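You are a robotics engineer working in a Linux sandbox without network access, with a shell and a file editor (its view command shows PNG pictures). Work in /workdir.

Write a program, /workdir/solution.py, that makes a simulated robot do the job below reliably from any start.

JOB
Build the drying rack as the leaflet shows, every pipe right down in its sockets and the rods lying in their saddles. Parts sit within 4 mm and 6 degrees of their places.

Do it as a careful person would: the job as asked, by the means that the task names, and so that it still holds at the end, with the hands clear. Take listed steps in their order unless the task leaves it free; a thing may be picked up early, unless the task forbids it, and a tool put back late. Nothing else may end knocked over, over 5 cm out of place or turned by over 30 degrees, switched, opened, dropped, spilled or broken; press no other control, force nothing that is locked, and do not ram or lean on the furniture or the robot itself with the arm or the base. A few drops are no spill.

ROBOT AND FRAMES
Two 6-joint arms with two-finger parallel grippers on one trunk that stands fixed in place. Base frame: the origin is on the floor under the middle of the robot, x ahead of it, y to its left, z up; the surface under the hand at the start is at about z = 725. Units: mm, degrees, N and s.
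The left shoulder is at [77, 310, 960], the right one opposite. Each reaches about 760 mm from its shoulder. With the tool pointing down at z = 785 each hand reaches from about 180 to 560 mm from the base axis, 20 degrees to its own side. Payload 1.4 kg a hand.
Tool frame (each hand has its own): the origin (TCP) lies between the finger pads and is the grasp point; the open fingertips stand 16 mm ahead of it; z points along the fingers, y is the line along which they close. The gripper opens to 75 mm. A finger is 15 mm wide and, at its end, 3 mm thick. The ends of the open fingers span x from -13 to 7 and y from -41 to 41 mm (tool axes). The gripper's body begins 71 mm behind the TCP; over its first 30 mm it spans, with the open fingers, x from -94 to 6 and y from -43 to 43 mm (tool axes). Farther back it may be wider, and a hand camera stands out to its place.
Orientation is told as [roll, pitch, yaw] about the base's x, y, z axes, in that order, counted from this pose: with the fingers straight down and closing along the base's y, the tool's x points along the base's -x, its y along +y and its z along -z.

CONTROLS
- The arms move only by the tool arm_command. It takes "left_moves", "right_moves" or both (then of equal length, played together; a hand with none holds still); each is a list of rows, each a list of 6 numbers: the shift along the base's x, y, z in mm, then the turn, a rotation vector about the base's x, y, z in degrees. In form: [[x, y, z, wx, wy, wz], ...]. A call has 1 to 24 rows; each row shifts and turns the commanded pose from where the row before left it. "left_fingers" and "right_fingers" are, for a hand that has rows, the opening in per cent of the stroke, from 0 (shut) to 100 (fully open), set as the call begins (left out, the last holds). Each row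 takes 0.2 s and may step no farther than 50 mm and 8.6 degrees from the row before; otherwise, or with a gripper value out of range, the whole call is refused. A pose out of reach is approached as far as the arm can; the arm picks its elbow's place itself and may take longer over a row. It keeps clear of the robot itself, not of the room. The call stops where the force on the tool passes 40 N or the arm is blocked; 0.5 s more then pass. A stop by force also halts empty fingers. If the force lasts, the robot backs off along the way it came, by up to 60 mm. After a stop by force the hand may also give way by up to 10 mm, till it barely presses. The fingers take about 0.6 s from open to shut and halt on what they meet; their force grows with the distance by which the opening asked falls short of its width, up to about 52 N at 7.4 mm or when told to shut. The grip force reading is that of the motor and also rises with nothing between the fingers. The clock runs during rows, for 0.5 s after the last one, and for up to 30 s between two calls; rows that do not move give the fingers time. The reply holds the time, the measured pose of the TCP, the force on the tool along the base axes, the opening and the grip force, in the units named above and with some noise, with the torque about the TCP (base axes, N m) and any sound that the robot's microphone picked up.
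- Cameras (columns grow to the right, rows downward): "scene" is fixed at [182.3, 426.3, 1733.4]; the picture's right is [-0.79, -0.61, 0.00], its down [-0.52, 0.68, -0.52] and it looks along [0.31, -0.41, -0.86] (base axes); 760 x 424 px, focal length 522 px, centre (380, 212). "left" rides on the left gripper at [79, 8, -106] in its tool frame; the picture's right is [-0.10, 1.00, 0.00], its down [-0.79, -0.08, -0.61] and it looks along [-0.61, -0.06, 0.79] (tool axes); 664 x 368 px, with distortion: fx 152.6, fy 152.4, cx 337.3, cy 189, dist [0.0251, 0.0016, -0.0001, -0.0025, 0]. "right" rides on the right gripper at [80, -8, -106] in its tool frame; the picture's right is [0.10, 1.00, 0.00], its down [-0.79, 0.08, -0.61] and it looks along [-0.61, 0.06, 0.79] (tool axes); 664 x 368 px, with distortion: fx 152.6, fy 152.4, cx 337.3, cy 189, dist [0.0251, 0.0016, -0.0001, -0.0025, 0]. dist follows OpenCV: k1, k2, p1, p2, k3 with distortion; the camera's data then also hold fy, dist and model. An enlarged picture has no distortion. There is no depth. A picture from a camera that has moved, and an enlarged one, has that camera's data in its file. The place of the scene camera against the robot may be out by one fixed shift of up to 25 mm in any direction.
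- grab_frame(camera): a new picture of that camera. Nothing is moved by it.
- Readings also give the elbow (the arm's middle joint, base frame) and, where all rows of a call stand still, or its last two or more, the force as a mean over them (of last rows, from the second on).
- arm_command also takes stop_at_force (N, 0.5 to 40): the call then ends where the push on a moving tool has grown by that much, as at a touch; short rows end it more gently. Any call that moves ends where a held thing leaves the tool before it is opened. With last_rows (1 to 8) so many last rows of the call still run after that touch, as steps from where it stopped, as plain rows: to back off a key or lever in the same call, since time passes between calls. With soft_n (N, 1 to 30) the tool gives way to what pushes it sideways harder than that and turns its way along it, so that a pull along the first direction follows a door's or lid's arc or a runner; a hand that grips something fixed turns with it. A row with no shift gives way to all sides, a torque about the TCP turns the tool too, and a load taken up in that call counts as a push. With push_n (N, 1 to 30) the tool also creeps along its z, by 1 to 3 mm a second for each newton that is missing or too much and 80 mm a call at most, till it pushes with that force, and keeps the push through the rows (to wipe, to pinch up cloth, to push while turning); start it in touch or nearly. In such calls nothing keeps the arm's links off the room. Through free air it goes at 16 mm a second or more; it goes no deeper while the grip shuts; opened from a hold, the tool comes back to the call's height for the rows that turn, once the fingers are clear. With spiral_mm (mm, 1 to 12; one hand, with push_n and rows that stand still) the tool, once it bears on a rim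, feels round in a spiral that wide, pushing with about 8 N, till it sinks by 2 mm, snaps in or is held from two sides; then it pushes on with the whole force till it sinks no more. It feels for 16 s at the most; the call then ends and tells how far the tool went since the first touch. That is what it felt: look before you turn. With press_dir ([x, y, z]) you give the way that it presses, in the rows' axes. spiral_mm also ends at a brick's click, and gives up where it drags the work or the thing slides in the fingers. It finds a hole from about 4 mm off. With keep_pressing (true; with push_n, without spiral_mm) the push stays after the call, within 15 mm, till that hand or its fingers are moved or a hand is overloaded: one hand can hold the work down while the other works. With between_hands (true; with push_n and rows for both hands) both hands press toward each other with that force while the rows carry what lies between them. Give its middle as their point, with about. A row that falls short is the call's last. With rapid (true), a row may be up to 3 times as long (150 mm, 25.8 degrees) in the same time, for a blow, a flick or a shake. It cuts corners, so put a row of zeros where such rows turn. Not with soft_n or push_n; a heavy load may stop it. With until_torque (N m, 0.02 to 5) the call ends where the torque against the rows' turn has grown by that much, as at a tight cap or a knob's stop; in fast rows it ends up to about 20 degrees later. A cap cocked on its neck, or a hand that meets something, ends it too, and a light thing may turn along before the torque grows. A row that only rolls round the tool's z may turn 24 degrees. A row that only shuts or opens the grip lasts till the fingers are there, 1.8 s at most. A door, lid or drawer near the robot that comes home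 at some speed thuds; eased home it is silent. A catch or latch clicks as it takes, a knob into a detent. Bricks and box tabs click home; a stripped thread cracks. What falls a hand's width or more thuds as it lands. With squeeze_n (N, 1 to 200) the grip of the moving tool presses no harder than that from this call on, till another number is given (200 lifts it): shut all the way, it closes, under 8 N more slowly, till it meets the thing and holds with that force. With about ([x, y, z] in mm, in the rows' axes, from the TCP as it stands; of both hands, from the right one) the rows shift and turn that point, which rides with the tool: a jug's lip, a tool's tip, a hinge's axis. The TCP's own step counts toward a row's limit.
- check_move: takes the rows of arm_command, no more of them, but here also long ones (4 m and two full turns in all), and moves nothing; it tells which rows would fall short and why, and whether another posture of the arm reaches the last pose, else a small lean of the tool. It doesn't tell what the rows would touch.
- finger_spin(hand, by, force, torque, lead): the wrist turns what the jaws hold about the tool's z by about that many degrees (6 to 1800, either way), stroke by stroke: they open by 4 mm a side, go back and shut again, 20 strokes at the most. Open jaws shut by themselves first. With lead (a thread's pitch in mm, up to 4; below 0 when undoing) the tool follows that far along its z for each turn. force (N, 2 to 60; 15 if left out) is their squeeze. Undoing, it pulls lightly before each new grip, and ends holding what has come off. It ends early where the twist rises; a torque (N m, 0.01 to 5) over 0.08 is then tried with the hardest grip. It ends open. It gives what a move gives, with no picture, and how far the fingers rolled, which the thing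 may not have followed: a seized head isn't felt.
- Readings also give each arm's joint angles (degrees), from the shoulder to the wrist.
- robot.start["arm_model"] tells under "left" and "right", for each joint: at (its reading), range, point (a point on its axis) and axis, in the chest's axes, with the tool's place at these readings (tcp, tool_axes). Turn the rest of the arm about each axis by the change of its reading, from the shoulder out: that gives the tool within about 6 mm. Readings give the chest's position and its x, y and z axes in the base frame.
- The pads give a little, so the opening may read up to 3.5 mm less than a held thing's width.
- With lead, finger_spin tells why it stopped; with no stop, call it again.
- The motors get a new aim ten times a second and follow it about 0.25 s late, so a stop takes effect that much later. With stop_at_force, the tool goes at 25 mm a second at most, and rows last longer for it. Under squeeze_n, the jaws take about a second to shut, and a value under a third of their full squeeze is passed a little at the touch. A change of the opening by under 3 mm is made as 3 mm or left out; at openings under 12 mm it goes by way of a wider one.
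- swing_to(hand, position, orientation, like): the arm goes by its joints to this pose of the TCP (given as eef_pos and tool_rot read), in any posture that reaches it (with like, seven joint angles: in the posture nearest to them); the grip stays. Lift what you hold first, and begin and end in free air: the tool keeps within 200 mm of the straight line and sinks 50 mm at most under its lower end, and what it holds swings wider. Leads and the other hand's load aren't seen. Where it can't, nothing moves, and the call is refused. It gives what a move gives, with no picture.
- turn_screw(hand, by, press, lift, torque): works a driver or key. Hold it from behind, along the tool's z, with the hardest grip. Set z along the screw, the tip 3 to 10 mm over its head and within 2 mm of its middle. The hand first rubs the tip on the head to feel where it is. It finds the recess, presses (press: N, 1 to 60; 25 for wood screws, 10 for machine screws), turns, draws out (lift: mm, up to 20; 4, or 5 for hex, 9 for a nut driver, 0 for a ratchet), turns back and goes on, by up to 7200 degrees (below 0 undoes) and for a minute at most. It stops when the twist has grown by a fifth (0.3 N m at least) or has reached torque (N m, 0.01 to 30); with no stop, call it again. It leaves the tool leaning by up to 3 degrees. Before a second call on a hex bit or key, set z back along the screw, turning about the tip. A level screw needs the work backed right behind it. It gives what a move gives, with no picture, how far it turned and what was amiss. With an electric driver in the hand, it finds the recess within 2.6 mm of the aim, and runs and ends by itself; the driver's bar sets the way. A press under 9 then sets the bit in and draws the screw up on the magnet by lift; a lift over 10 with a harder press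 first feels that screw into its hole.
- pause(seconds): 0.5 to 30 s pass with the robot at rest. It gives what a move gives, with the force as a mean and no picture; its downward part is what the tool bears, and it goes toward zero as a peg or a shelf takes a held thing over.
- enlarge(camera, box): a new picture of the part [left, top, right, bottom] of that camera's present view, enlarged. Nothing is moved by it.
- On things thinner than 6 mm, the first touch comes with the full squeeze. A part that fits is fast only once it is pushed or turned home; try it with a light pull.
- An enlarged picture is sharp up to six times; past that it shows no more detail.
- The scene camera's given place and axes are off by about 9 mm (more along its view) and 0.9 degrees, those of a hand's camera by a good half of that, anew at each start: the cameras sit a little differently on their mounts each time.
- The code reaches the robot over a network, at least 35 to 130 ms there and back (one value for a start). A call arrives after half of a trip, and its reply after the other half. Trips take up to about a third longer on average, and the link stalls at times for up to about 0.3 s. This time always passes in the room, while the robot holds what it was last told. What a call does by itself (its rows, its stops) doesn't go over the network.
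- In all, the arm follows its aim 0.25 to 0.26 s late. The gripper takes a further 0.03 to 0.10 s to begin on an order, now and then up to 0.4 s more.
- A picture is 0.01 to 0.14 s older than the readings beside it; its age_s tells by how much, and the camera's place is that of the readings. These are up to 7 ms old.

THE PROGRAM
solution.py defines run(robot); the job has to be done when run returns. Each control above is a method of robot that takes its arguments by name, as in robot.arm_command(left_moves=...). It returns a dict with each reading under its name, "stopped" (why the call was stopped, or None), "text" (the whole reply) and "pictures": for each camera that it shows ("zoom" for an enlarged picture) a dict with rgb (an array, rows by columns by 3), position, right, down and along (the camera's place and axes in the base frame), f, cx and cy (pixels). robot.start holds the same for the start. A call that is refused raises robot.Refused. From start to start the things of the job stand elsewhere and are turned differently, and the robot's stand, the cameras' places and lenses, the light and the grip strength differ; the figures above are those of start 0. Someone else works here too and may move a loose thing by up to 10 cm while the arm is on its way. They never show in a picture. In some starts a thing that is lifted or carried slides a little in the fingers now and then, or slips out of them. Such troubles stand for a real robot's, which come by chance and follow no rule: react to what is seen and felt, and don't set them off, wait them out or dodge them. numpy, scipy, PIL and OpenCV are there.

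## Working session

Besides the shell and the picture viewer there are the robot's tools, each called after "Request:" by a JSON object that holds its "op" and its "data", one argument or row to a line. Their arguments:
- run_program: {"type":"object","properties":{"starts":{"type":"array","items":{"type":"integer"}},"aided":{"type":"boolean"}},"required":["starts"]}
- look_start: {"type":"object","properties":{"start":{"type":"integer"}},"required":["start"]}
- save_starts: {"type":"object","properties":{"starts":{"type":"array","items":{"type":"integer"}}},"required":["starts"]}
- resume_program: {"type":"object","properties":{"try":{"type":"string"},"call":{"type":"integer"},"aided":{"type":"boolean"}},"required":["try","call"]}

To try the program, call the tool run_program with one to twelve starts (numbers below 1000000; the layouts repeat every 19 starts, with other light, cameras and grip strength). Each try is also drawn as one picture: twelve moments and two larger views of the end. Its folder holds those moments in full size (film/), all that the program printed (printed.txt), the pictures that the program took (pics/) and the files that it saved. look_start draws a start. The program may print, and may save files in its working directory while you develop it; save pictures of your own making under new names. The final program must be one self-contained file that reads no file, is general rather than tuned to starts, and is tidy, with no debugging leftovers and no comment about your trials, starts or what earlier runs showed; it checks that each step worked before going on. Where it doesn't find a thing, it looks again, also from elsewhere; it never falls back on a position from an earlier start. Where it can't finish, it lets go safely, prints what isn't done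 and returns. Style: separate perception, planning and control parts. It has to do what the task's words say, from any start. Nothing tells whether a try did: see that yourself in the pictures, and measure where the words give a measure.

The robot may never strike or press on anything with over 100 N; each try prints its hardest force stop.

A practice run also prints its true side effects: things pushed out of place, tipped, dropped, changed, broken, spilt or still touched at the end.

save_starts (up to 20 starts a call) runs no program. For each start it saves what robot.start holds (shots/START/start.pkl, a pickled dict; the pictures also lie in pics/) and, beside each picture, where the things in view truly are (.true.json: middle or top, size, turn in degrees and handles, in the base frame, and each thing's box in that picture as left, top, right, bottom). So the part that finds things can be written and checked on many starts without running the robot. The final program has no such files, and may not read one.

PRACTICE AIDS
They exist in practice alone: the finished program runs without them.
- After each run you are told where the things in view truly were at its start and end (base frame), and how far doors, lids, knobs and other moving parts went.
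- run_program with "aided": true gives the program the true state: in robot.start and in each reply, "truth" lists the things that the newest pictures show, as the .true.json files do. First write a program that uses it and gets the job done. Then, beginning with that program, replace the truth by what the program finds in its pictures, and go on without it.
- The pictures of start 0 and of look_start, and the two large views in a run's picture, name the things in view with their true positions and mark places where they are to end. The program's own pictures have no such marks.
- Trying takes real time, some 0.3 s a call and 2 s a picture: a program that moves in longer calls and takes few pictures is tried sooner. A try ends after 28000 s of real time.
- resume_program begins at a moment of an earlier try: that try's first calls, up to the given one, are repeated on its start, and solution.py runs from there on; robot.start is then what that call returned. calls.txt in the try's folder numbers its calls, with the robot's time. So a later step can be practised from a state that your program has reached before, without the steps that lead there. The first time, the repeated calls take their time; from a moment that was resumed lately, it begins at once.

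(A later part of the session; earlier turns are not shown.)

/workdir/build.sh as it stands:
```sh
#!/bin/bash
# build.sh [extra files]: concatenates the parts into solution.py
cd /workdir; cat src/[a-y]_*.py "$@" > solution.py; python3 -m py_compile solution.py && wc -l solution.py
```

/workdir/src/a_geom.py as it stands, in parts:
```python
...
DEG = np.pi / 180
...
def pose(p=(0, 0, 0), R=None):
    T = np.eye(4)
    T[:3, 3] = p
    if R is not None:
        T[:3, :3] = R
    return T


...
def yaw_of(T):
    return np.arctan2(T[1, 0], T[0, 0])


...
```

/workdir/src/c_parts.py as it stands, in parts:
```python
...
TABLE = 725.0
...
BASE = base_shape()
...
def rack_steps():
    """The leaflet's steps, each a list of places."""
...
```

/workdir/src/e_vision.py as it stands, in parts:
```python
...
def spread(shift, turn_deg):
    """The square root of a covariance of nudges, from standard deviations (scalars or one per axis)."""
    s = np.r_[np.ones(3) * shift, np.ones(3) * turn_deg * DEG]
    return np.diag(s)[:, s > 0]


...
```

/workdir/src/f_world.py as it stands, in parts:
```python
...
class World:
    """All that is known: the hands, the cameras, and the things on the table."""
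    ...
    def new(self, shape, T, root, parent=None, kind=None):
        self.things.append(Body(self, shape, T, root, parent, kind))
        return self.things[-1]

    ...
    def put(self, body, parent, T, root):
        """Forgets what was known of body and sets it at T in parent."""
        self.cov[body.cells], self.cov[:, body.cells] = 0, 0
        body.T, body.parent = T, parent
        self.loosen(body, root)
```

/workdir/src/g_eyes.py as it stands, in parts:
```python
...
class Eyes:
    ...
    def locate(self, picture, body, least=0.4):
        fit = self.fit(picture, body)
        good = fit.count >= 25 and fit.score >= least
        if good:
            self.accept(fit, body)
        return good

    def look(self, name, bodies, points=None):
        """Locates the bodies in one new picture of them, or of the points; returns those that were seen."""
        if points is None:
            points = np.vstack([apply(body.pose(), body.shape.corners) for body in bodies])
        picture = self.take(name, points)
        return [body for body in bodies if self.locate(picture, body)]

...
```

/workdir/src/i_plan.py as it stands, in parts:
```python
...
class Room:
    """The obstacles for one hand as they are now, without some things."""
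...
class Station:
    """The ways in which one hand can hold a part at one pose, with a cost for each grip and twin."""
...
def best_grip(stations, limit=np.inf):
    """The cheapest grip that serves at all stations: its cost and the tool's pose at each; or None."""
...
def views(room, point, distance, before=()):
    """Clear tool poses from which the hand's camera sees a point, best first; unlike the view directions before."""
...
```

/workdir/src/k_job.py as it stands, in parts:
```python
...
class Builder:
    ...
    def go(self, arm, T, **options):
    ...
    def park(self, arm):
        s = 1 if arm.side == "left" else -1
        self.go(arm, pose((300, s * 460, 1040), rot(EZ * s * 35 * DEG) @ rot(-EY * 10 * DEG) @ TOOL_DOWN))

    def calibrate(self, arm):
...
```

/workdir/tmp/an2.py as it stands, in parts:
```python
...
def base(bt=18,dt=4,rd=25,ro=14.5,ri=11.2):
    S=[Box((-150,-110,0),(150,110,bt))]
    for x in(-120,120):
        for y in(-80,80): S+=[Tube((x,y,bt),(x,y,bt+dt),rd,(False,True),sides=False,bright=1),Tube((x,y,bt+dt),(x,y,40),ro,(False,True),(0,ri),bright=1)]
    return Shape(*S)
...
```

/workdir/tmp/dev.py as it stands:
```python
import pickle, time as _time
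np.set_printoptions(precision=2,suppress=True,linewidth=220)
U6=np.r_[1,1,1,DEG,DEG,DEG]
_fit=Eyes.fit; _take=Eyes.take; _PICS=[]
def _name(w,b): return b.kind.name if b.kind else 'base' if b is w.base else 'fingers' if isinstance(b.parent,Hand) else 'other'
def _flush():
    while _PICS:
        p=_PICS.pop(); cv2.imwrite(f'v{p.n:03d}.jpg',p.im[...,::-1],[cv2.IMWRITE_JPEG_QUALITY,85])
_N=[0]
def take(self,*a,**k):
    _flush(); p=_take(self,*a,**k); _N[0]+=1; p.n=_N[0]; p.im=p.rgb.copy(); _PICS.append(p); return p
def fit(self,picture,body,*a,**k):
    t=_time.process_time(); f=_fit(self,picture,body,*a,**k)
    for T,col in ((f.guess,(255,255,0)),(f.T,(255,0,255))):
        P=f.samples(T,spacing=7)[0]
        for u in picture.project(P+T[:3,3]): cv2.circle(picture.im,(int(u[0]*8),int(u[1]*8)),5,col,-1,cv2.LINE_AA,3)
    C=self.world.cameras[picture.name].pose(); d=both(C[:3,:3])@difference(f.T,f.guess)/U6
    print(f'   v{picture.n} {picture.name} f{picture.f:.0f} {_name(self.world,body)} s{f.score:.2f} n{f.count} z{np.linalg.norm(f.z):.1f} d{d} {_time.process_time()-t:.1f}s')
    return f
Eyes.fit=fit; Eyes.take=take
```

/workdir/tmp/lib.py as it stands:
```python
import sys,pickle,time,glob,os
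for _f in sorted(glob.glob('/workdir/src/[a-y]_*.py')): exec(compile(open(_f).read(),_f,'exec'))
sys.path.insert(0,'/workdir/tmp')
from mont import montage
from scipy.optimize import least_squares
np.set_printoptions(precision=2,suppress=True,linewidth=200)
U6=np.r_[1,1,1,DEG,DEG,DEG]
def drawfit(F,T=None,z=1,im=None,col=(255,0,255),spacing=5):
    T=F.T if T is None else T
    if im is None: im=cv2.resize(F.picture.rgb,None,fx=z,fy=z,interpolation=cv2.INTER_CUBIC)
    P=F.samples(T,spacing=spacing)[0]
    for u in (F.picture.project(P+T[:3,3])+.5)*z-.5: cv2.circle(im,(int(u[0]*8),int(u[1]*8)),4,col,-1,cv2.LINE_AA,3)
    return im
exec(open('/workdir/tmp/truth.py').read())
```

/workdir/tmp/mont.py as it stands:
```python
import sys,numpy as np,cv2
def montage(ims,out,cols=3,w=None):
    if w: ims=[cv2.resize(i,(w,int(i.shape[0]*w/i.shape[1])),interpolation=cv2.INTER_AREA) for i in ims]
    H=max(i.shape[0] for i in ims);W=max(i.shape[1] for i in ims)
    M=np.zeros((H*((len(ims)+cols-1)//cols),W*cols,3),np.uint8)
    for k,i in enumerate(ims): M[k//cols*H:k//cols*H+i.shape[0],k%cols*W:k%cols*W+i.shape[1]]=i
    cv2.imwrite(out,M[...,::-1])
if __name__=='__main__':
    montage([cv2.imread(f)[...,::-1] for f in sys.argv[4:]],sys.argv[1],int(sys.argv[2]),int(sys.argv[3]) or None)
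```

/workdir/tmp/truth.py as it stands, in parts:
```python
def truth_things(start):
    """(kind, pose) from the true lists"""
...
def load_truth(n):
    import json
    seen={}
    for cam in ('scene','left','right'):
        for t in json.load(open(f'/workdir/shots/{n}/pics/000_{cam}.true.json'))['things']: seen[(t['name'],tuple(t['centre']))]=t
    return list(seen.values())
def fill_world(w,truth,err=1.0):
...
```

Request:
{"op": "run_program", "data": {
  "starts": [9,13],
  "aided": true
}}

```text
start 9: the program ran to its end; ended at 614 s after 482 calls; force stops 0; side effects: none; picture: runs/010_start9/film.png
truly, at the start (base frame, mm): drying rack base middle [483.0, 98.0, 745.0], turned -80.0 degrees; long pipe middle [480.0, 388.0, 794.0], turned -88.0 degrees; long pipe middle [482.0, 332.0, 794.0], turned -88.0 degrees; long pipe middle [540.0, 390.0, 794.0], turned -88.0 degrees; long pipe middle [542.0, 334.0, 794.0], turned -88.0 degrees; tee rail middle [258.0, 374.0, 750.0], turned 9.0 degrees; drying rod middle [480.0, -102.0, 748.0], turned 0.0 degrees; tee rail middle [472.0, 465.0, 750.0], turned 83.0 degrees; drying rod middle [480.0, -142.0, 748.0], turned 0.0 degrees; short pipe middle [360.0, 383.0, 779.0], turned -88.0 degrees; short pipe middle [362.0, 327.0, 779.0], turned -88.0 degrees; short pipe middle [420.0, 386.0, 779.0], turned -88.0 degrees; short pipe middle [422.0, 330.0, 779.0], turned -88.0 degrees; elbow rail middle [471.0, -312.0, 750.0], turned 63.0 degrees; drying rod middle [480.0, -182.0, 748.0], turned 0.0 degrees; elbow rail middle [485.0, -433.0, 750.0], turned -75.0 degrees
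truly, at the end (base frame, mm): drying rack base middle [483.0, 98.0, 745.0], turned -80.0 degrees; long pipe middle [541.0, 230.0, 803.0], turned 166.0 degrees; long pipe middle [383.0, 202.0, 802.0], turned -170.0 degrees; long pipe middle [540.0, 390.0, 794.0], turned -88.0 degrees; long pipe middle [542.0, 334.0, 794.0], turned -88.0 degrees; tee rail middle [258.0, 374.0, 750.0], turned 9.0 degrees; drying rod middle [480.0, -102.0, 748.0], turned 0.0 degrees; tee rail middle [462.0, 216.0, 865.0], turned 100.0 degrees; drying rod middle [480.0, -142.0, 748.0], turned 0.0 degrees; short pipe middle [382.0, 202.0, 906.0], turned -169.0 degrees; short pipe middle [362.0, 327.0, 779.0], turned -88.0 degrees; short pipe middle [420.0, 386.0, 779.0], turned -88.0 degrees; elbow rail middle [471.0, -312.0, 750.0], turned 63.0 degrees; drying rod middle [480.0, -182.0, 748.0], turned 0.0 degrees; elbow rail middle [485.0, -433.0, 750.0], turned -75.0 degrees; drying rod middle [480.0, -222.0, 748.0], turned 0.0 degrees
-0.02  0.02 -0.04  0.11 -0.  ] 0.1s
TRY short pipe 8 True 0 h [2.5] land [-1.32  0.83] -> [ -2.81   0.75 -11.31] IN [-0.5, 0.6, 0.9]
   v118 left f488 base s0.79 n208 z2.3 d[-1.45 -1.87 -0.58 -0.07  0.15 -0.12] 0.1s
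   v118 left f488 tee rail s0.67 n241 z1.4 d[-0.18 -0.44 -0.26  0.04 -0.1  -0.05] 0.1s
   v118 left f488 short pipe s0.65 n115 z0.9 d[-0.05 -0.06 -0.04 -0.03  0.1  -0.  ] 0.0s
   v119 left f484 base s0.82 n188 z2.2 d[ 0.48  0.82 -0.01  0.03  0.02  0.11] 0.1s
   v119 left f484 tee rail s0.66 n244 z1.6 d[ 0.05  0.42 -0.07 -0.05  0.04 -0.01] 0.1s
   v119 left f484 short pipe s0.70 n114 z1.1 d[-0.05  0.07  0.18 -0.03  0.11 -0.  ] 0.1s
TRY short pipe 9 True 3 h [2.84] land [-1.16 -1.76] -> [-3.98 -0.98 -9.3 ] IN [-0.4, 0.2, 0.1]
   v120 left f500 base s0.80 n212 z1.0 d[-0.15  0.74 -0.57  0.06  0.07  0.04] 0.1s
   v120 left f500 tee rail s0.71 n233 z0.6 d[ 0.23 -0.   -0.18 -0.03  0.02 -0.05] 0.1s
   v120 left f500 short pipe s0.64 n93 z0.8 d[-0.02  0.03  0.05 -0.01  0.1  -0.  ] 0.0s
   v121 left f489 base s0.81 n184 z1.2 d[ 0.13 -0.15  0.45 -0.09  0.    0.11] 0.1s
   v121 left f489 tee rail s0.65 n243 z0.6 d[ 0.09  0.07  0.06 -0.04  0.04  0.03] 0.1s
   v121 left f489 short pipe s0.69 n116 z1.1 d[-0.07  0.02  0.02 -0.02  0.13 -0.  ] 0.0s
TRY short pipe 10 True 3 h [2.55] land [ 1.78 -0.25] -> [-1.48  0.17 -9.78] IN [0.1, 0.7, 0.1]
   v122 left f488 base s0.82 n195 z0.3 d[-0.06 -0.14  0.28 -0.03  0.   -0.01] 0.1s
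   v122 left f488 tee rail s0.66 n241 z0.5 d[-0.07 -0.04  0.12 -0.   -0.03 -0.06] 0.1s
   v122 left f488 short pipe s0.68 n114 z1.0 d[-0.06 -0.01  0.01 -0.02  0.11 -0.  ] 0.0s
   v123 left f488 base s0.82 n189 z1.5 d[-0.18  0.31 -0.39 -0.01  0.08  0.13] 0.1s
   v123 left f488 tee rail s0.65 n249 z0.8 d[-0.05  0.1  -0.25 -0.03  0.02  0.03] 0.1s
   v123 left f488 short pipe s0.67 n114 z1.0 d[-0.05  0.02  0.08 -0.02  0.12 -0.  ] 0.0s
TRY short pipe 11 True 3 h [3.44] land [0.5  0.03] -> [-1.57  0.14 -9.26] IN [0.5, -0.8, 0.4]
down [ -0.79  -0.81 -19.  ] [1.2, -1.4, 1.5]
5 [ -1.04  -0.86 -19.91] [1.8, -0.1, 6.2]
10 [ -1.66  -1.28 -20.51] [0.4, -0.4, 9.7]
relax [ -1.05  -0.26 -19.31]
   v124 left f407 base s0.79 n248 z1.9 d[-1.68  0.25 -1.31 -0.01  0.26  0.04] 0.1s
   v124 left f407 short pipe s0.77 n99 z0.7 d[-0.4   0.35  0.33 -0.03  0.09  0.  ] 0.0s
   v125 scene f1727 base s0.81 n333 z0.3 d[ 0.16 -0.   -0.35  0.02 -0.02 -0.01] 0.1s
   v125 scene f1727 short pipe s0.00 n0 z0.0 d[0. 0. 0. 0. 0. 0.] 0.0s
final [-0.29 -0.32 -0.1  -0.11 -0.   -0.  ]

start 13: the program ran to its end; ended at 492 s after 373 calls; force stops 0; side effects: none; picture: runs/010_start13/film.png
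truly, at the start (base frame, mm): drying rack base middle [450.0, 127.0, 745.0], turned 4.0 degrees; long pipe middle [491.0, 364.0, 794.0], turned -90.0 degrees; long pipe middle [491.0, 308.0, 794.0], turned -90.0 degrees; long pipe middle [551.0, 363.0, 794.0], turned -90.0 degrees; long pipe middle [551.0, 307.0, 794.0], turned -90.0 degrees; tee rail middle [480.0, 440.0, 750.0], turned 81.0 degrees; drying rod middle [504.0, -100.0, 748.0], turned 8.0 degrees; tee rail middle [504.0, 546.0, 750.0], turned 92.0 degrees; drying rod middle [510.0, -140.0, 748.0], turned 8.0 degrees; short pipe middle [371.0, 364.0, 779.0], turned -90.0 degrees; short pipe middle [371.0, 308.0, 779.0], turned -90.0 degrees; short pipe middle [431.0, 364.0, 779.0], turned -90.0 degrees; short pipe middle [431.0, 308.0, 779.0], turned -90.0 degrees; elbow rail middle [437.0, -422.0, 750.0], turned 93.0 degrees; drying rod middle [515.0, -179.0, 748.0], turned 8.0 degrees; elbow rail middle [477.0, -368.0, 750.0], turned -93.0 degrees
truly, at the end (base frame, mm): drying rack base middle [450.0, 127.0, 745.0], turned 4.0 degrees; long pipe middle [336.0, 38.0, 802.0], turned -86.0 degrees; long pipe middle [324.0, 198.0, 802.0], turned -86.0 degrees; long pipe middle [551.0, 363.0, 794.0], turned -90.0 degrees; long pipe middle [551.0, 307.0, 794.0], turned -90.0 degrees; tee rail middle [330.0, 118.0, 865.0], turned 4.0 degrees; drying rod middle [504.0, -100.0, 748.0], turned 8.0 degrees; tee rail middle [504.0, 546.0, 750.0], turned 92.0 degrees; drying rod middle [510.0, -140.0, 748.0], turned 8.0 degrees; short pipe middle [336.0, 38.0, 906.0], turned -86.0 degrees; short pipe middle [371.0, 308.0, 779.0], turned -90.0 degrees; short pipe middle [431.0, 364.0, 779.0], turned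 -90.0 degrees; elbow rail middle [437.0, -422.0, 750.0], turned 93.0 degrees; drying rod middle [515.0, -179.0, 748.0], turned 8.0 degrees; elbow rail middle [477.0, -368.0, 750.0], turned -93.0 degrees; drying rod middle [506.0, -234.0, 747.0], turned -163.0 degrees
0.  ] 0.2s
TRY short pipe 8 True 0 h [2.06] land [ 0.28 -0.13] -> [ -0.51   0.3  -10.83] IN [-0.6, 0.2, 1.0]
   v106 left f489 base s0.79 n178 z0.5 d[-0.18 -0.32 -0.17 -0.04 -0.    0.06] 0.0s
   v106 left f489 tee rail s0.62 n268 z0.6 d[-0.19  0.04  0.27 -0.02 -0.04 -0.05] 0.2s
   v106 left f489 short pipe s0.62 n121 z0.4 d[-0.01  0.01  0.    0.05 -0.    0.  ] 0.1s
   v107 left f481 base s0.77 n180 z0.6 d[ 0.04  0.31 -0.15  0.02  0.02  0.03] 0.1s
   v107 left f481 tee rail s0.63 n266 z0.8 d[-0.13  0.06  0.07  0.   -0.04 -0.1 ] 0.1s
   v107 left f481 short pipe s0.65 n117 z0.4 d[-0.01  0.03 -0.    0.04 -0.    0.  ] 0.0s
TRY short pipe 9 True 2 h [2.51] land [ 1.6  -1.11] -> [ 0.47 -0.45 -6.27] IN [0.5, -0.6, 0.6]
   v108 left f485 base s0.77 n183 z1.6 d[ 0.58  1.35 -0.19  0.05  0.    0.18] 0.1s
   v108 left f485 tee rail s0.64 n262 z1.3 d[ 0.25  0.38  0.17 -0.12  0.   -0.03] 0.1s
   v108 left f485 short pipe s0.62 n120 z0.4 d[-0.01  0.04 -0.01  0.04 -0.    0.  ] 0.2s
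   v109 left f484 base s0.79 n174 z1.7 d[-0.31 -0.62 -0.36 -0.07  0.05 -0.05] 0.1s
   v109 left f484 tee rail s0.64 n265 z1.8 d[-0.39 -0.26  0.01  0.07 -0.05 -0.12] 0.1s
   v109 left f484 short pipe s0.58 n118 z0.2 d[-0.02  0.    0.02  0.02 -0.    0.  ] 0.2s
TRY short pipe 10 True 2 h [4.14] land [ 0.53 -0.12] -> [-0.59  1.53 -8.83] IN [-1.5, -0.2, -0.1]
   v110 left f493 base s0.75 n184 z0.4 d[ 0.2  -0.04  0.12  0.   -0.02  0.06] 0.1s
   v110 left f493 tee rail s0.61 n263 z0.5 d[-0.04  0.06  0.1   0.01 -0.02 -0.07] 0.2s
   v110 left f493 short pipe s0.61 n121 z0.5 d[-0.    0.04 -0.01  0.05  0.    0.  ] 0.1s
   v111 left f489 base s0.74 n179 z1.0 d[-0.16 -0.35 -0.11 -0.04  0.01 -0.06] 0.1s
   v111 left f489 tee rail s0.63 n268 z1.4 d[-0.32 -0.08  0.15  0.04 -0.04 -0.13] 0.0s
   v111 left f489 short pipe s0.59 n121 z0.4 d[-0.02  0.04  0.02  0.03  0.    0.  ] 0.1s
TRY short pipe 11 True 3 h [3.13] land [0.14 0.24] -> [-0.93  0.79 -6.79] IN [0.0, -0.1, 1.0]
down [  1.16  -0.27 -21.9 ] [2.3, -1.4, -0.1]
5 [  0.83  -0.24 -22.99] [0.6, 0.6, -0.2]
10 [  0.32  -0.28 -25.08] [-0.3, 0.1, 7.9]
relax [ -0.09  -0.6  -23.58]
   v112 left f399 base s0.73 n236 z1.7 d[-1.4   0.54 -1.06  0.05  0.15 -0.1 ] 0.1s
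   v112 left f399 short pipe s0.73 n96 z0.2 d[-0.03  0.15 -0.09 -0.05 -0.   -0.  ] 0.0s
   v113 scene f1504 base s0.73 n342 z0.5 d[ 0.05  0.13 -0.   -0.03  0.   -0.04] 0.1s
   v113 scene f1504 short pipe s0.66 n30 z1.4 d[ 0.89  0.17 -0.73  0.   -0.09  0.01] 0.0s
final [-0.37  0.51  1.4  -0.05 -0.11 -0.  ]
```

```bash
cd /workdir; for s in 9 13; do grep -v '^   v' runs/010_start$s/printed.txt | sed 's/TRY //; s/  */ /g' | cut -c1-150; done
```

```text
PLAN long pipe 0.06 lean 0.0 [-3. 0. 26.5 1. ]
width 19.9
long pipe 0 True 11 h [2.31] land [0.89 1.51] -> [-1.25 0.28 -5.37] IN [-0.5, 0.6, -0.3]
long pipe 1 True 0 h [4.44] land [ 1.37 -1.98] -> [ -1.32 -0.75 -10.22] IN [0.1, 0.5, 1.2]
long pipe 2 True 2 h [1.55] land [0.24 1.34] -> [-1.68 0.16 -8.31] IN [-2.4, 0.2, -0.3]
long pipe 3 True 0 h [2.14] land [-1.2 -1.69] -> [-1.57 -0.54 -6.37] IN [0.3, 0.2, 0.9]
long pipe 4 True 4 h [1.76] land [0.11 1.37] -> [-1.8 0.58 -6.39] IN [-1.0, 0.0, 1.1]
long pipe 5 True 4 h [4.08] land [ 0.78 -0.53] -> [-2.11 -0.35 -7.38] IN [0.2, 1.3, 0.0]
long pipe 6 True 0 h [1.91] land [-0.95 0.23] -> [-1.96 0.92 -9.4 ] IN [-0.3, -0.3, -0.7]
long pipe 7 True 0 h [0.88] land [-0.51 0.9 ] -> [-2.43 0.92 -9.57] IN [-2.0, 0.4, 0.3]
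long pipe 8 True 9 h [3.5] land [3.97 1.88] -> [4.54 1.68 1.84] RIM [-1.6, -0.1, 4.5]
long pipe 9 True 3 h [2.78] land [ 0.57 -1.03] -> [-1.25 -0.36 -4.55] IN [-0.8, 0.0, 0.1]
long pipe 10 True 0 h [2.15] land [-0.72 0.2 ] -> [-1.72 0.12 -8.78] IN [-0.7, 1.0, 0.3]
long pipe 11 False 11 h [2.24] land [0.67 0.64] -> [-2.19 1.16 -9.93] IN [-1.3, 0.5, -0.2]
down [ -0.78 1.28 -16.73] [2.9, 0.6, 5.7]
5 [ -1.14 0.16 -17.53] [1.7, 0.5, 5.6]
10 [ -2.15 0.47 -18.43] [0.4, -0.8, 8.8]
relax [ -1.42 0.6 -16.93]
final [-0.16 -0.07 0.32 -0.08 -0.08 0. ]
PLAN long pipe 0.06 lean 0.0 [-3. 0. 36.5 1. ]
width 19.9
long pipe 0 True 6 h [3.07] land [0.7 1.28] -> [-1.24 -0.44 -8.2 ] IN [-1.2, 0.8, -0.3]
down [ -0.65 0.13 -20.07] [0.5, -0.4, 5.5]
5 [ -0.92 -0.53 -19.97] [0.6, -0.2, 4.4]
10 [ -1.38 -1.06 -20.48] [-0.1, -0.1, 7.8]
relax [ -0.69 -0.44 -19.68]
final [-0.06 -0.33 0.36 -0.19 -0.19 0. ]
PLAN tee rail 0.2351111545294265 lean 10.000000000000012 [-3. 0. 1. 1.]
width 19.9
tee rail 0 True 3 h [2.05 5.37] land [ 0.29 0.15 -0.67 0.15] -> [ -2.5 0.82 -9.31 -2.58 0.48 -10.9 ] IN [-0.5, 0.4, -0.5]
tee rail 1 True 0 h [0.14 0.79] land [-1.68 -1.29 -1.97 -1.28] -> [ -3.99 -0.95 -9.33 -4.1 -1.15 -11.4 ] IN [-0.3, 0.3, 0.0]
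tee rail 2 True 5 h [1.56 6.37] land [-0.29 1.56 -1.66 1.54] -> [ -3.55 2.1 -10.86 -3.6 1.64 -11.45] IN [-1.3, 0.2, 0.4]
tee rail 3 True 3 h [-0.9 2.37] land [ 0.86 1.28 -0.12 1.38] -> [-1.83 1.73 -7.19 -1.94 1.61 -6.82] IN [-0.8, -0.2, -0.2]
tee rail 4 True 2 h [0.99 3.15] land [ 0.76 -0.47 0.03 -0.15] -> [-1.61 0.38 -8.02 -1.83 0.82 -9.83] IN [-0.2, -0.3, 0.1]
tee rail 5 True 2 h [-1.02 1.77] land [ 0.29 0.82 -0.59 1.02] -> [-2.18 0.85 -8.37 -2.27 0.64 -8.79] IN [-0.7, 0.1, -1.0]
tee rail 6 True 3 h [0.84 4.05] land [ 1.6 -0.13 0.58 0.3 ] -> [ -2.07 0.94 -9.24 -2.23 1.06 -10.39] IN [-0.2, 0.1, -0.4]
tee rail 7 True 2 h [0.03 3.2 ] land [1.41 0.07 0.43 0.34] -> [-1.19 0.48 -9.08 -1.3 0.33 -9.95] IN [-0.7, 0.3, -0.2]
tee rail 8 True 3 h [-1.51 2.64] land [1.37 0.52 0.1 0.91] -> [-1.95 0.82 -9.14 -2.11 0.93 -8.65] IN [-1.0, 0.2, -1.3]
tee rail 9 True 2 h [1.36 2.67] land [ 0.82 -0.43 0.3 -0.11] -> [ -1.58 -0.02 -7.48 -1.76 0.15 -10.01] IN [0.0, -0.5, -0.5]
tee rail 10 False 12 h [-1.3 3.29] land [-1.66 -0.54 -3.04 -0.22] -> [-1.39 -0.25 -4.86 -1.6 -0.12 -1.02] RIM [-0.7, 0.5, 1.5]
tee rail 11 False 11 h [-2.95 6.43] land [-1.04 -1.46 -3.85 -0.85] -> [-2.61 -1.68 -8.86 -2.92 -1.78 -1.12] RIM [0.0, 0.1, 0.9]
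tee rail 12 False 12 h [-6.01 10.8 ] land [ 1.97 -0. -3.37 1.15] -> [ -3.24 0.21 -14.47 -3.94 0.17 -1.16] RIM [0.8, -0.2, -0.3]
tee rail 13 False 12 h [-9.79 15.33] land [ 4.47 0.29 -4.01 2.5 ] -> [ -2.19 1.48 -18.76 -3.69 2.37 1.9 ] RIM [-0.1, 0.9, 0.1]
tee rail 14 False 12 h [-12.54 17.2 ] land [ 2. 1.36 -8.35 3.38] -> [ -3.52 2.55 -19.94 -5.75 2.93 6.31] RIM [-0.7, 0.3, 0.1]
tee rail 15 False 12 h [-15.81 16.97] land [ 1.87 0.61 -9.92 3.14] -> [ -4.5 0.72 -22.59 -7.3 1.04 6.93] RIM [-1.4, 0.2, 0.6]
tee rail 16 False 12 h [-17.56 17.52] land [ 2.93 0.18 -9.98 3.07] -> [ -3.58 0.7 -23.41 -6.94 1.35 8.62] RIM [-1.9, -0.6, -0.3]
tee rail 17 False 12 h [-17.03 16.41] land [ 0.61 0.13 -11.46 2.61] -> [ -3.58 1.05 -21.28 -7.01 1.87 10.96] RIM [0.4, -0.2, -0.4]
tee rail 18 False 12 h [-16.94 16.37] land [ 0.96 0.32 -11.06 2.81] -> [ -3.81 1.18 -21.85 -7.08 1.71 9.86] RIM [-0.3, 0.9, -1.4]
tee rail 19 False 12 h [-16.43 16.64] land [ 0.8 -0.39 -11.1 1.97] -> [ -5.03 0.82 -22.16 -8.16 1.69 8.54] RIM [0.2, -0.7, -0.5]
tee rail 20 False 12 h [-17.74 21.15] land [ 4.84 -1.15 -10. 2.11] -> [ -2.78 0.39 -25.39 -6.96 1.48 10.05] RIM [-0.3, -0.4, -0.2]
tee rail 21 False 12 h [-19.17 16.7 ] land [ 2.33 -0.41 -10.95 2.37] -> [ -3.59 0.63 -23.49 -7.36 1.18 10.55] RIM [0.3, -1.0, -0.5]
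down [ 5.8 0.84 -19.87 5.74 0.86 -14.88] [-1.3, 0.7, 0.5]
5 [ 6.61 0.91 -21.14 6.5 1.15 -15.59] [0.3, -0.4, 3.9]
10 [ 5.26 1.79 -24.18 5.11 2.36 -19.19] [0.2, -0.2, 8.1]
relax [ 5.6 1.38 -23.12 5.45 1.9 -17.84]
final [-0.12 0.17 0.08 0.26 0.03 -0.01]
PLAN short pipe 0.06 lean 0.0 [-3. 0. 21.5 1. ]
width 19.9
short pipe 0 True 7 h [3.47] land [0.71 0.05] -> [-2.64 0.54 -9.66] IN [-0.1, -0.1, 0.4]
short pipe 1 True 6 h [3.13] land [0.95 0.96] -> [ -2.45 1.42 -10.14] IN [0.5, -0.6, -0.3]
short pipe 2 True 6 h [2.73] land [0.58 0.31] -> [-2.75 0.59 -9.67] IN [-0.8, 0.5, -0.4]
short pipe 3 True 0 h [0.12] land [ 2. -0.86] -> [ -1.37 -0.52 -11.84] IN [0.1, 1.6, 0.6]
short pipe 4 True 0 h [0.73] land [0.15 0.48] -> [ -0.95 1.01 -11.38] IN [-0.8, 0.8, 0.3]
short pipe 5 True 3 h [2.74] land [-1.36 -1.25] -> [ -4.47 -0.84 -10.21] IN [-0.1, 0.2, 0.1]
short pipe 6 True 0 h [0.91] land [1.09 0.96] -> [ -1.48 1.41 -10.92] IN [0.1, -0.2, 0.6]
short pipe 7 True 3 h [3.7] land [-1.53 -1.19] -> [-3.51 -0.92 -8.8 ] IN [0.2, 0.9, 0.4]
short pipe 8 True 0 h [2.5] land [-1.32 0.83] -> [ -2.81 0.75 -11.31] IN [-0.5, 0.6, 0.9]
short pipe 9 True 3 h [2.84] land [-1.16 -1.76] -> [-3.98 -0.98 -9.3 ] IN [-0.4, 0.2, 0.1]
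short pipe 10 True 3 h [2.55] land [ 1.78 -0.25] -> [-1.48 0.17 -9.78] IN [0.1, 0.7, 0.1]
short pipe 11 True 3 h [3.44] land [0.5 0.03] -> [-1.57 0.14 -9.26] IN [0.5, -0.8, 0.4]
down [ -0.79 -0.81 -19. ] [1.2, -1.4, 1.5]
5 [ -1.04 -0.86 -19.91] [1.8, -0.1, 6.2]
10 [ -1.66 -1.28 -20.51] [0.4, -0.4, 9.7]
relax [ -1.05 -0.26 -19.31]
final [-0.29 -0.32 -0.1 -0.11 -0. -0. ]
PLAN long pipe 0.06 lean 0.0 [-3. 0. 36.5 1. ]
width 19.9
long pipe 0 True 6 h [2.11] land [ 0.32 -0.01] -> [-0.98 1.45 -7.74] IN [-1.2, 0.3, 0.6]
long pipe 1 True 2 h [2.83] land [ 1.1 -1.76] -> [ 2.2 -1.67 0.87] RIM [-1.0, 2.6, 6.6]
long pipe 2 True 6 h [2.83] land [-0.24 0.81] -> [-1.07 1.81 -8.46] IN [-1.6, 0.8, -0.2]
long pipe 3 True 3 h [3.05] land [-1.52 -2.75] -> [-0.85 -3.3 0.79] RIM [-1.3, 1.3, 4.5]
long pipe 4 True 2 h [2.51] land [-0.48 0.5 ] -> [-1.28 1.58 -8.58] IN [-1.5, 1.5, 0.6]
long pipe 5 True 0 h [2.73] land [-0.29 -1.33] -> [-1.44 0.49 -9.02] IN [0.0, 0.3, -0.1]
long pipe 6 True 0 h [2.58] land [-0.53 0.11] -> [-1.05 0.59 -8.47] IN [-0.1, 0.7, 1.3]
long pipe 7 True 0 h [2.45] land [-0.18 0.26] -> [ -1.18 0.46 -10.3 ] IN [0.2, -1.1, -0.6]
long pipe 8 True 0 h [3.17] land [1.87 0.01] -> [ -0.75 1.36 -10.99] IN [-0.6, -0.9, -1.0]
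long pipe 9 True 3 h [3.25] land [-1.01 -1.73] -> [-1.55 1.12 -8.87] IN [-0.4, 0.9, 1.4]
long pipe 10 True 3 h [3.69] land [-0.39 0.03] -> [-1.37 1.31 -7.15] IN [-0.7, 1.0, 0.6]
long pipe 11 True 6 h [3.45] land [-0.42 -0.42] -> [-1.36 0.94 -8.17] IN [-1.9, 0.1, -0.5]
down [ -0.71 0.3 -19.17] [-0.2, -0.7, 4.9]
5 [ -0.05 1.36 -19.36] [-0.6, 0.7, 3.3]
10 [ 0.08 1.64 -20.06] [-1.3, 0.4, 8.7]
relax [ -0.45 0.85 -18.46]
final [-0.39 0.28 0.81 -0.09 -0.05 0. ]
PLAN long pipe 0.06 lean 0.0 [-3. 0. 36.5 1. ]
width 19.7
long pipe 0 True 12 h [3.37] land [-0.59 -0.71] -> [-2.07 0.67 -9.94] IN [-0.6, -0.2, 0.2]
down [ -0.5 0.13 -19.59] [0.4, 0.8, 6.2]
5 [ -0.52 0.01 -19.39] [-0.2, 0.4, 4.9]
10 [ -0.28 0.5 -19.9 ] [-0.9, -0.7, 7.0]
relax [ -0.3 0.25 -18.89]
final [-0.46 -0.07 0.44 -0.02 -0.02 0. ]
PLAN tee rail 0.171917729924133 lean 10.000000000000012 [-3. -0. 1. 1.]
width 20.3
tee rail 0 True 5 h [4.37 2.16] land [-1.17 -0.4 -0.36 -0.35] -> [ -3.36 1.56 -11.51 -3.18 2.04 -9.29] IN [0.2, -0.4, 0.1]
tee rail 1 True 2 h [5.17 3.56] land [-1.67 -1.68 -1.74 -1.57] -> [ -3.42 -0.36 -10.71 -3.77 0.07 -7.9 ] IN [-0.1, 0.1, 0.4]
tee rail 2 True 2 h [4.57 3.85] land [-1.84 0.86 -1.34 1.22] -> [ -4.23 2.61 -12.4 -3.85 3.07 -8.19] IN [-1.2, 0.6, -1.1]
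tee rail 3 True 0 h [1.66 1.27] land [-0.08 0.82 0.35 1.24] -> [ -2.72 2.77 -12.95 -1.83 3.29 -10.11] IN [-1.0, 0.0, 0.3]
tee rail 4 True 2 h [6.04 3.33] land [-0.45 -0.58 0.15 -0.66] -> [ -2.18 1.29 -11.12 -2.36 1.74 -9.03] IN [-0.4, 0.7, -0.8]
tee rail 5 True 3 h [4.66 3.05] land [-0.77 -0.19 -0.92 -0.08] -> [ -2.93 1.53 -11.64 -3.3 1.95 -8.59] IN [-1.1, 0.1, -1.0]
tee rail 6 True 5 h [2.26 2.94] land [ 1.37 -0.1 0.95 0.49] -> [ -1.34 2.24 -13.04 -1.24 2.65 -7.99] IN [-1.2, -0.2, -1.2]
tee rail 7 True 0 h [-0.22 -0.46] land [ 0.97 -0.15 1.18 0.28] -> [ -0.71 1.83 -11.82 -0.55 2.3 -9.59] IN [-0.2, -0.8, -0.5]
tee rail 8 True 3 h [2.31 3.08] land [1.43 0.26 0.75 0.85] -> [ -2.03 2.77 -14.5 -2.18 3.14 -8.77] IN [-2.5, 0.8, 0.0]
tee rail 9 True 2 h [4.48 3.78] land [ 0.01 -0.9 0.21 -0.57] -> [ -2.62 1.17 -12.4 -2.56 1.6 -8.23] IN [-0.1, 0.2, -0.5]
tee rail 10 True 2 h [4.24 2.84] land [ 0.09 -1.34 0.03 -1.17] -> [ -2.64 0.64 -12.76 -2.91 1.06 -9.13] IN [-1.1, 0.5, -1.4]
tee rail 11 True 5 h [3.62 3.54] land [-2.79 -2.08 -2.85 -1.62] -> [ -3.74 1.01 -12.32 -3.79 1.4 -6.69] IN [-0.1, 1.0, -1.1]
tee rail 12 False 12 h [2.94 2.72] land [ 0.51 -1.06 0.38 -0.65] -> [ -1.88 1.24 -11.87 -1.91 1.67 -7.7 ] IN [-1.1, 0.3, -0.4]
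tee rail 13 True 6 h [2.86 3.37] land [1.37 1.32 1.1 1.89] -> [ -1.1 3.35 -12.12 -1.09 3.77 -7.39] IN [-1.6, 0.4, 0.5]
tee rail 14 True 5 h [3.45 2.89] land [-0.6 1.88 -1. 2.21] -> [ -3.26 3.59 -11.66 -3.51 4. -7.8 ] IN [-0.2, 0.0, -0.6]
tee rail 15 True 3 h [4. 2.69] land [-0.53 -0.97 -0.2 -0.76] -> [ -3.18 1.45 -12.81 -2.93 1.91 -9.27] IN [-0.8, 0.8, 0.2]
down [ 0.79 0.25 -18.96 0.25 0.69 -19.16] [2.4, -0.1, 1.2]
5 [ -0.41 0.15 -20.1 -0.38 0.63 -20.02] [1.3, -1.2, 1.6]
10 [ -0.68 0.48 -20.93 -0.61 0.96 -20.59] [-0.1, -1.3, 6.7]
relax [ 0.15 0.55 -19.8 0.13 1.02 -19.73]
final [-0.19 0.04 0.61 -0.16 -0.05 0.02]
PLAN short pipe 0.06 lean 0.0 [-3. 0. 21.5 1. ]
width 19.7
short pipe 0 True 0 h [1.86] land [-0.19 -0.23] -> [-0.73 0.03 -8.49] IN [0.7, -1.3, 0.3]
short pipe 1 True 2 h [3.19] land [-1.18 -1.27] -> [-1.97 -0.74 -5.48] IN [-0.3, -0.4, 0.3]
short pipe 2 True 2 h [1.88] land [-0.08 -1.47] -> [-0.87 -0.79 -7.24] IN [0.6, 0.8, 0.1]
short pipe 3 True 5 h [2.93] land [-0.98 1.88] -> [-2.58 2.71 -7.89] IN [-1.3, 0.3, -0.6]
short pipe 4 True 3 h [2.5] land [-2.03 -0.23] -> [-3.2 1.29 -8.45] IN [-0.5, 0.7, -0.1]
short pipe 5 True 3 h [1.84] land [0.12 0.79] -> [-0.74 1.5 -6.72] IN [-0.2, 0.8, 0.5]
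short pipe 6 True 3 h [3.4] land [0.13 2.01] -> [-0.79 2.9 -6.97] IN [-0.6, 0.8, -0.4]
short pipe 7 True 3 h [2.58] land [1. 0.56] -> [-0.29 1.22 -8.14] IN [-0.9, 0.4, -0.2]
short pipe 8 True 0 h [2.06] land [ 0.28 -0.13] -> [ -0.51 0.3 -10.83] IN [-0.6, 0.2, 1.0]
short pipe 9 True 2 h [2.51] land [ 1.6 -1.11] -> [ 0.47 -0.45 -6.27] IN [0.5, -0.6, 0.6]
short pipe 10 True 2 h [4.14] land [ 0.53 -0.12] -> [-0.59 1.53 -8.83] IN [-1.5, -0.2, -0.1]
short pipe 11 True 3 h [3.13] land [0.14 0.24] -> [-0.93 0.79 -6.79] IN [0.0, -0.1, 1.0]
down [ 1.16 -0.27 -21.9 ] [2.3, -1.4, -0.1]
5 [ 0.83 -0.24 -22.99] [0.6, 0.6, -0.2]
10 [ 0.32 -0.28 -25.08] [-0.3, 0.1, 7.9]
relax [ -0.09 -0.6 -23.58]
final [-0.37 0.51 1.4 -0.05 -0.11 -0. ]
```

```bash
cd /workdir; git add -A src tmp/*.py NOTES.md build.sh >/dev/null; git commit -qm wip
cd tmp; cat > t3.py <<'EOF'
from lib import *
def describe(hand,T):
    return f"{np.degrees(np.arccos(-T[2,2])):.0f}/{abs(np.degrees(np.arcsin(T[2,1]))):.0f}"
for n in map(int,sys.argv[1:]):
    st=pickle.load(open(f'/workdir/shots/{n}/start.pkl','rb'));w=World(st);fill_world(w,load_truth(n))
    for s,h in w.hands.items(): h.q=np.array([-50 if s=='left' else 50,10,90,60,90,0])*DEG
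    out=f'{n} {w.base.T[:2,3]} {round(yaw_of(w.base.T)/DEG)}:'
    for places in rack_steps():
        out+=' |'
        for place in sorted(places,key=lambda p:-(w.base.T@p.T)[0,3]):
            kind=place.kind;best=None
            cands=[b for b in w.things if b.kind is kind and b.parent is None]
            if not cands: continue
            for side in w.hands:
                for b in cands:
                    room=Room(w,side,[b])
                    r=best_grip([Station(room,kind,b.pose()),Station(room,kind,w.base.T@place.T)],best[0] if best else np.inf)
                    if r: best=(r[0],r[1],side,b)
            if best is None:
                b=cands[0];out+=' NONE('
                for side in w.hands:
                    r=best_grip([Station(Room(w,side,[b]),kind,w.base.T@place.T)])
                    if r: out+=f'{side[0]}{r[0]:.1f}@{describe(w.hands[side],r[1][0])}'
                out+=')'
            else:
                c,(A,B),side,b=best;h=w.hands[side]
                out+=f' {side[0]}{c:.1f}'+(f'@{describe(h,B)}' if c>3.5 else '')
            w.put(b,w.base,place.T,spread(0,0))
    print(out,flush=True)
EOF
(python3 t3.py 0 1 2 3 4 5 6 7 8 > o1.txt &  python3 t3.py 9 10 11 12 13 14 15 16 17 18 > o2.txt; wait); cat o1.txt o2.txt
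```

```text
0 [531. -54.] -154: | r3.0 l0.9 l1.3 l1.3 | l2.8 l1.0 | r1.1 r1.1 | r2.2 l1.3 l2.1 l0.9 | NONE(l1.9@61/10r2.4@53/50) r1.0 | r1.4
1 [507.   4.] -89: | r1.5 l0.8 l0.8 l0.1 | l2.0 l1.1 | r1.4 r0.7 | r0.8 l0.8 l1.2 l0.1 | r0.4 r3.5@51/10 | r2.0
2 [471.  25.] -3: | l0.8 l1.7 l0.4 l0.9 | l2.0 l0.8 | r1.2 r0.7 | l1.1 r1.5 l0.1 r2.4 | r4.3@53/20 r0.4 | r1.6
3 [391. -11.] -89: | l1.1 l0.1 l0.2 l0.1 | l2.4 l0.1 | r0.6 r0.5 | r0.4 l0.1 r1.0 l0.1 | r0.1 r1.4 | r1.0
4 [494.  93.] -95: | l0.4 l1.3 l0.5 l0.8 | l1.3 l3.0 | r1.8 r1.2 | l0.8 l1.3 l0.1 l0.4 | NONE(l0.2@20/0r2.6@56/50) r0.8 | r3.5
5 [449.  39.] -95: | l0.2 l1.3 l0.1 l0.2 | l0.1 NONE(l1.4@30/30r0.1@0/0) | r1.0 r0.7 | l0.4 r1.2 l0.1 r2.1 | r4.2@41/30 r0.4 | r2.0
6 [569. 196.] -4: | l1.6 l2.1 l0.4 l0.6 | l4.1@36/30 l0.4 | l0.8 l0.9 | l2.3 l2.3 l0.1 l0.1 | l6.9@40/40 r3.1 | l3.8@30/0
7 [436.  97.] -85: | l0.8 l0.1 l0.8 l0.2 | l1.3 l0.1 | l1.2 r0.9 | l0.9 l0.1 l3.7@50/0 l0.1 | r0.4 r6.9@48/30 | r1.7
8 [450. 103.] -88: | l0.8 l0.1 l0.7 l0.1 | l0.8 l1.7 | r1.6 r0.9 | l1.1 l0.2 l2.6 l0.1 | r0.8 r6.2@56/30 | r2.0
9 [483.  98.] -80: | l1.3 l0.1 l0.1 l0.1 | l0.8 l1.5 | r1.7 r1.0 | l1.5 l0.4 l0.4 l0.1 | r0.8 r6.1@56/30 | r2.2
10 [475.  21.] -9: | l0.9 l2.0 l0.1 l0.8 | l2.5 l0.8 | r1.2 r0.7 | l1.3 r1.0 l0.1 r2.3 | r4.2@41/30 r0.4 | r2.0
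11 [526. -31.] 10: | l3.9@60/0 l1.3 l1.6 l1.7 | l4.9@53/20 l1.1 | r0.9 r1.2 | r2.9 l1.6 l1.0 l0.5 | NONE(l2.5@56/50r2.1@48/40) r0.4 | r1.3
12 [ 523. -102.] -100: | l1.6 r2.3 l1.3 l1.4 | l0.8 l5.8@56/30 | r0.9 r0.6 | r2.1 r1.3 l0.4 r1.8 | r2.0 r1.2 | r1.2
13 [450. 127.] 4: | l0.8 l0.3 l0.1 l0.1 | l1.0 l0.2 | r1.2 r1.6 | l1.0 l0.4 l1.8 l0.1 | NONE(l0.6@28/20r2.5@56/50) r0.8 | r1.6
14 [374.  30.] -16: | l0.2 l0.8 l0.1 l0.8 | l0.8 l3.1 | r0.6 r0.5 | l0.5 r1.0 l0.1 r1.3 | r1.4 r0.6 | r0.9
15 [351. 105.] -9: | l0.1 l0.1 l0.2 l0.3 | l0.1 l0.1 | l0.6 r0.6 | l0.1 l0.4 l0.1 l0.8 | r3.7@31/10 r2.1 | l1.0
16 [562.  66.] -89: | l2.9 l0.9 l1.3 l1.3 | r0.8 l0.4 | l2.2 r1.6 | l3.5 l1.3 l0.8 l0.1 | r1.3 NONE(l0.4@30/0r3.5@64/60) | r3.0
17 [556.  81.] -17: | l2.1 l2.4 l0.2 l0.8 | l6.0@40/40 l0.4 | r2.5 r1.6 | l2.5 r3.1 l0.1 l0.1 | NONE(l2.4@53/50r3.7@64/60) r1.3 | r3.0
18 [420.   4.] 83: | l0.1 l1.3 l0.1 l0.4 | l0.1 l3.8@30/0 | r0.7 r0.6 | l0.4 r0.9 l0.1 r1.3 | r2.0 r0.1 | r1.0bash: git: command not found
bash: git: command not found
```

```bash
cd /workdir; mkdir -p bak; cp -r src bak/src1
cat > tmp/exp6.py <<'EOF'
LOG=[]
def run(robot):
    B=Builder(robot);w=B.world;base,parts=truth_things(robot.start['truth'])
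    L,R=B.arms['left'],B.arms['right']
    def keep(name,pts,tag):
        p=B.eyes.take(name,np.array(pts,float));LOG.append(dict(tag=tag,name=name,rgb=p.rgb,f=p.f,centre=p.centre,read=p.read,q={s:h.q.copy() for s,h in w.hands.items()},width={s:h.width for s,h in w.hands.items()}));return p
    B.park(R);B.park(L)
    for y in (-480,0,440): keep('scene',[(x,y+d,TABLE) for x in (200,800) for d in (-270,270)],'scene')
    w.base=w.new(BASE,base,spread((3,3,0),(0,0,2)))
    B.eyes.look('scene',[w.base])
    for a,ys in ((L,(230,480)),(R,(-200,-500))):
        B.calibrate(a)
        for y in ys:
            T=views(Room(w,a.side),np.array([440.,y,TABLE]),430)[0];B.go(a,T,opening=75)
            p=keep(a.side,[(x,y+d,TABLE) for x in (220,760) for d in (-200,200)],'over');B.eyes.locate(p,w.base)
            LOG[-1]['C']=w.cameras[a.side].pose()
        B.park(a)
    import copy as _c
    pickle.dump((LOG,dict(base=w.base.T,scene=w.cameras['scene'].pose(),offsets={s:h.offsets for s,h in w.hands.items()},mount={s:h.camera.T for s,h in w.hands.items()})),open('log.pkl','wb'))
    _flush();print('\n'*30+' '*1500)
EOF
./build.sh tmp/truth.py tmp/dev.py tmp/exp6.py
```

```text
1414 solution.py
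```

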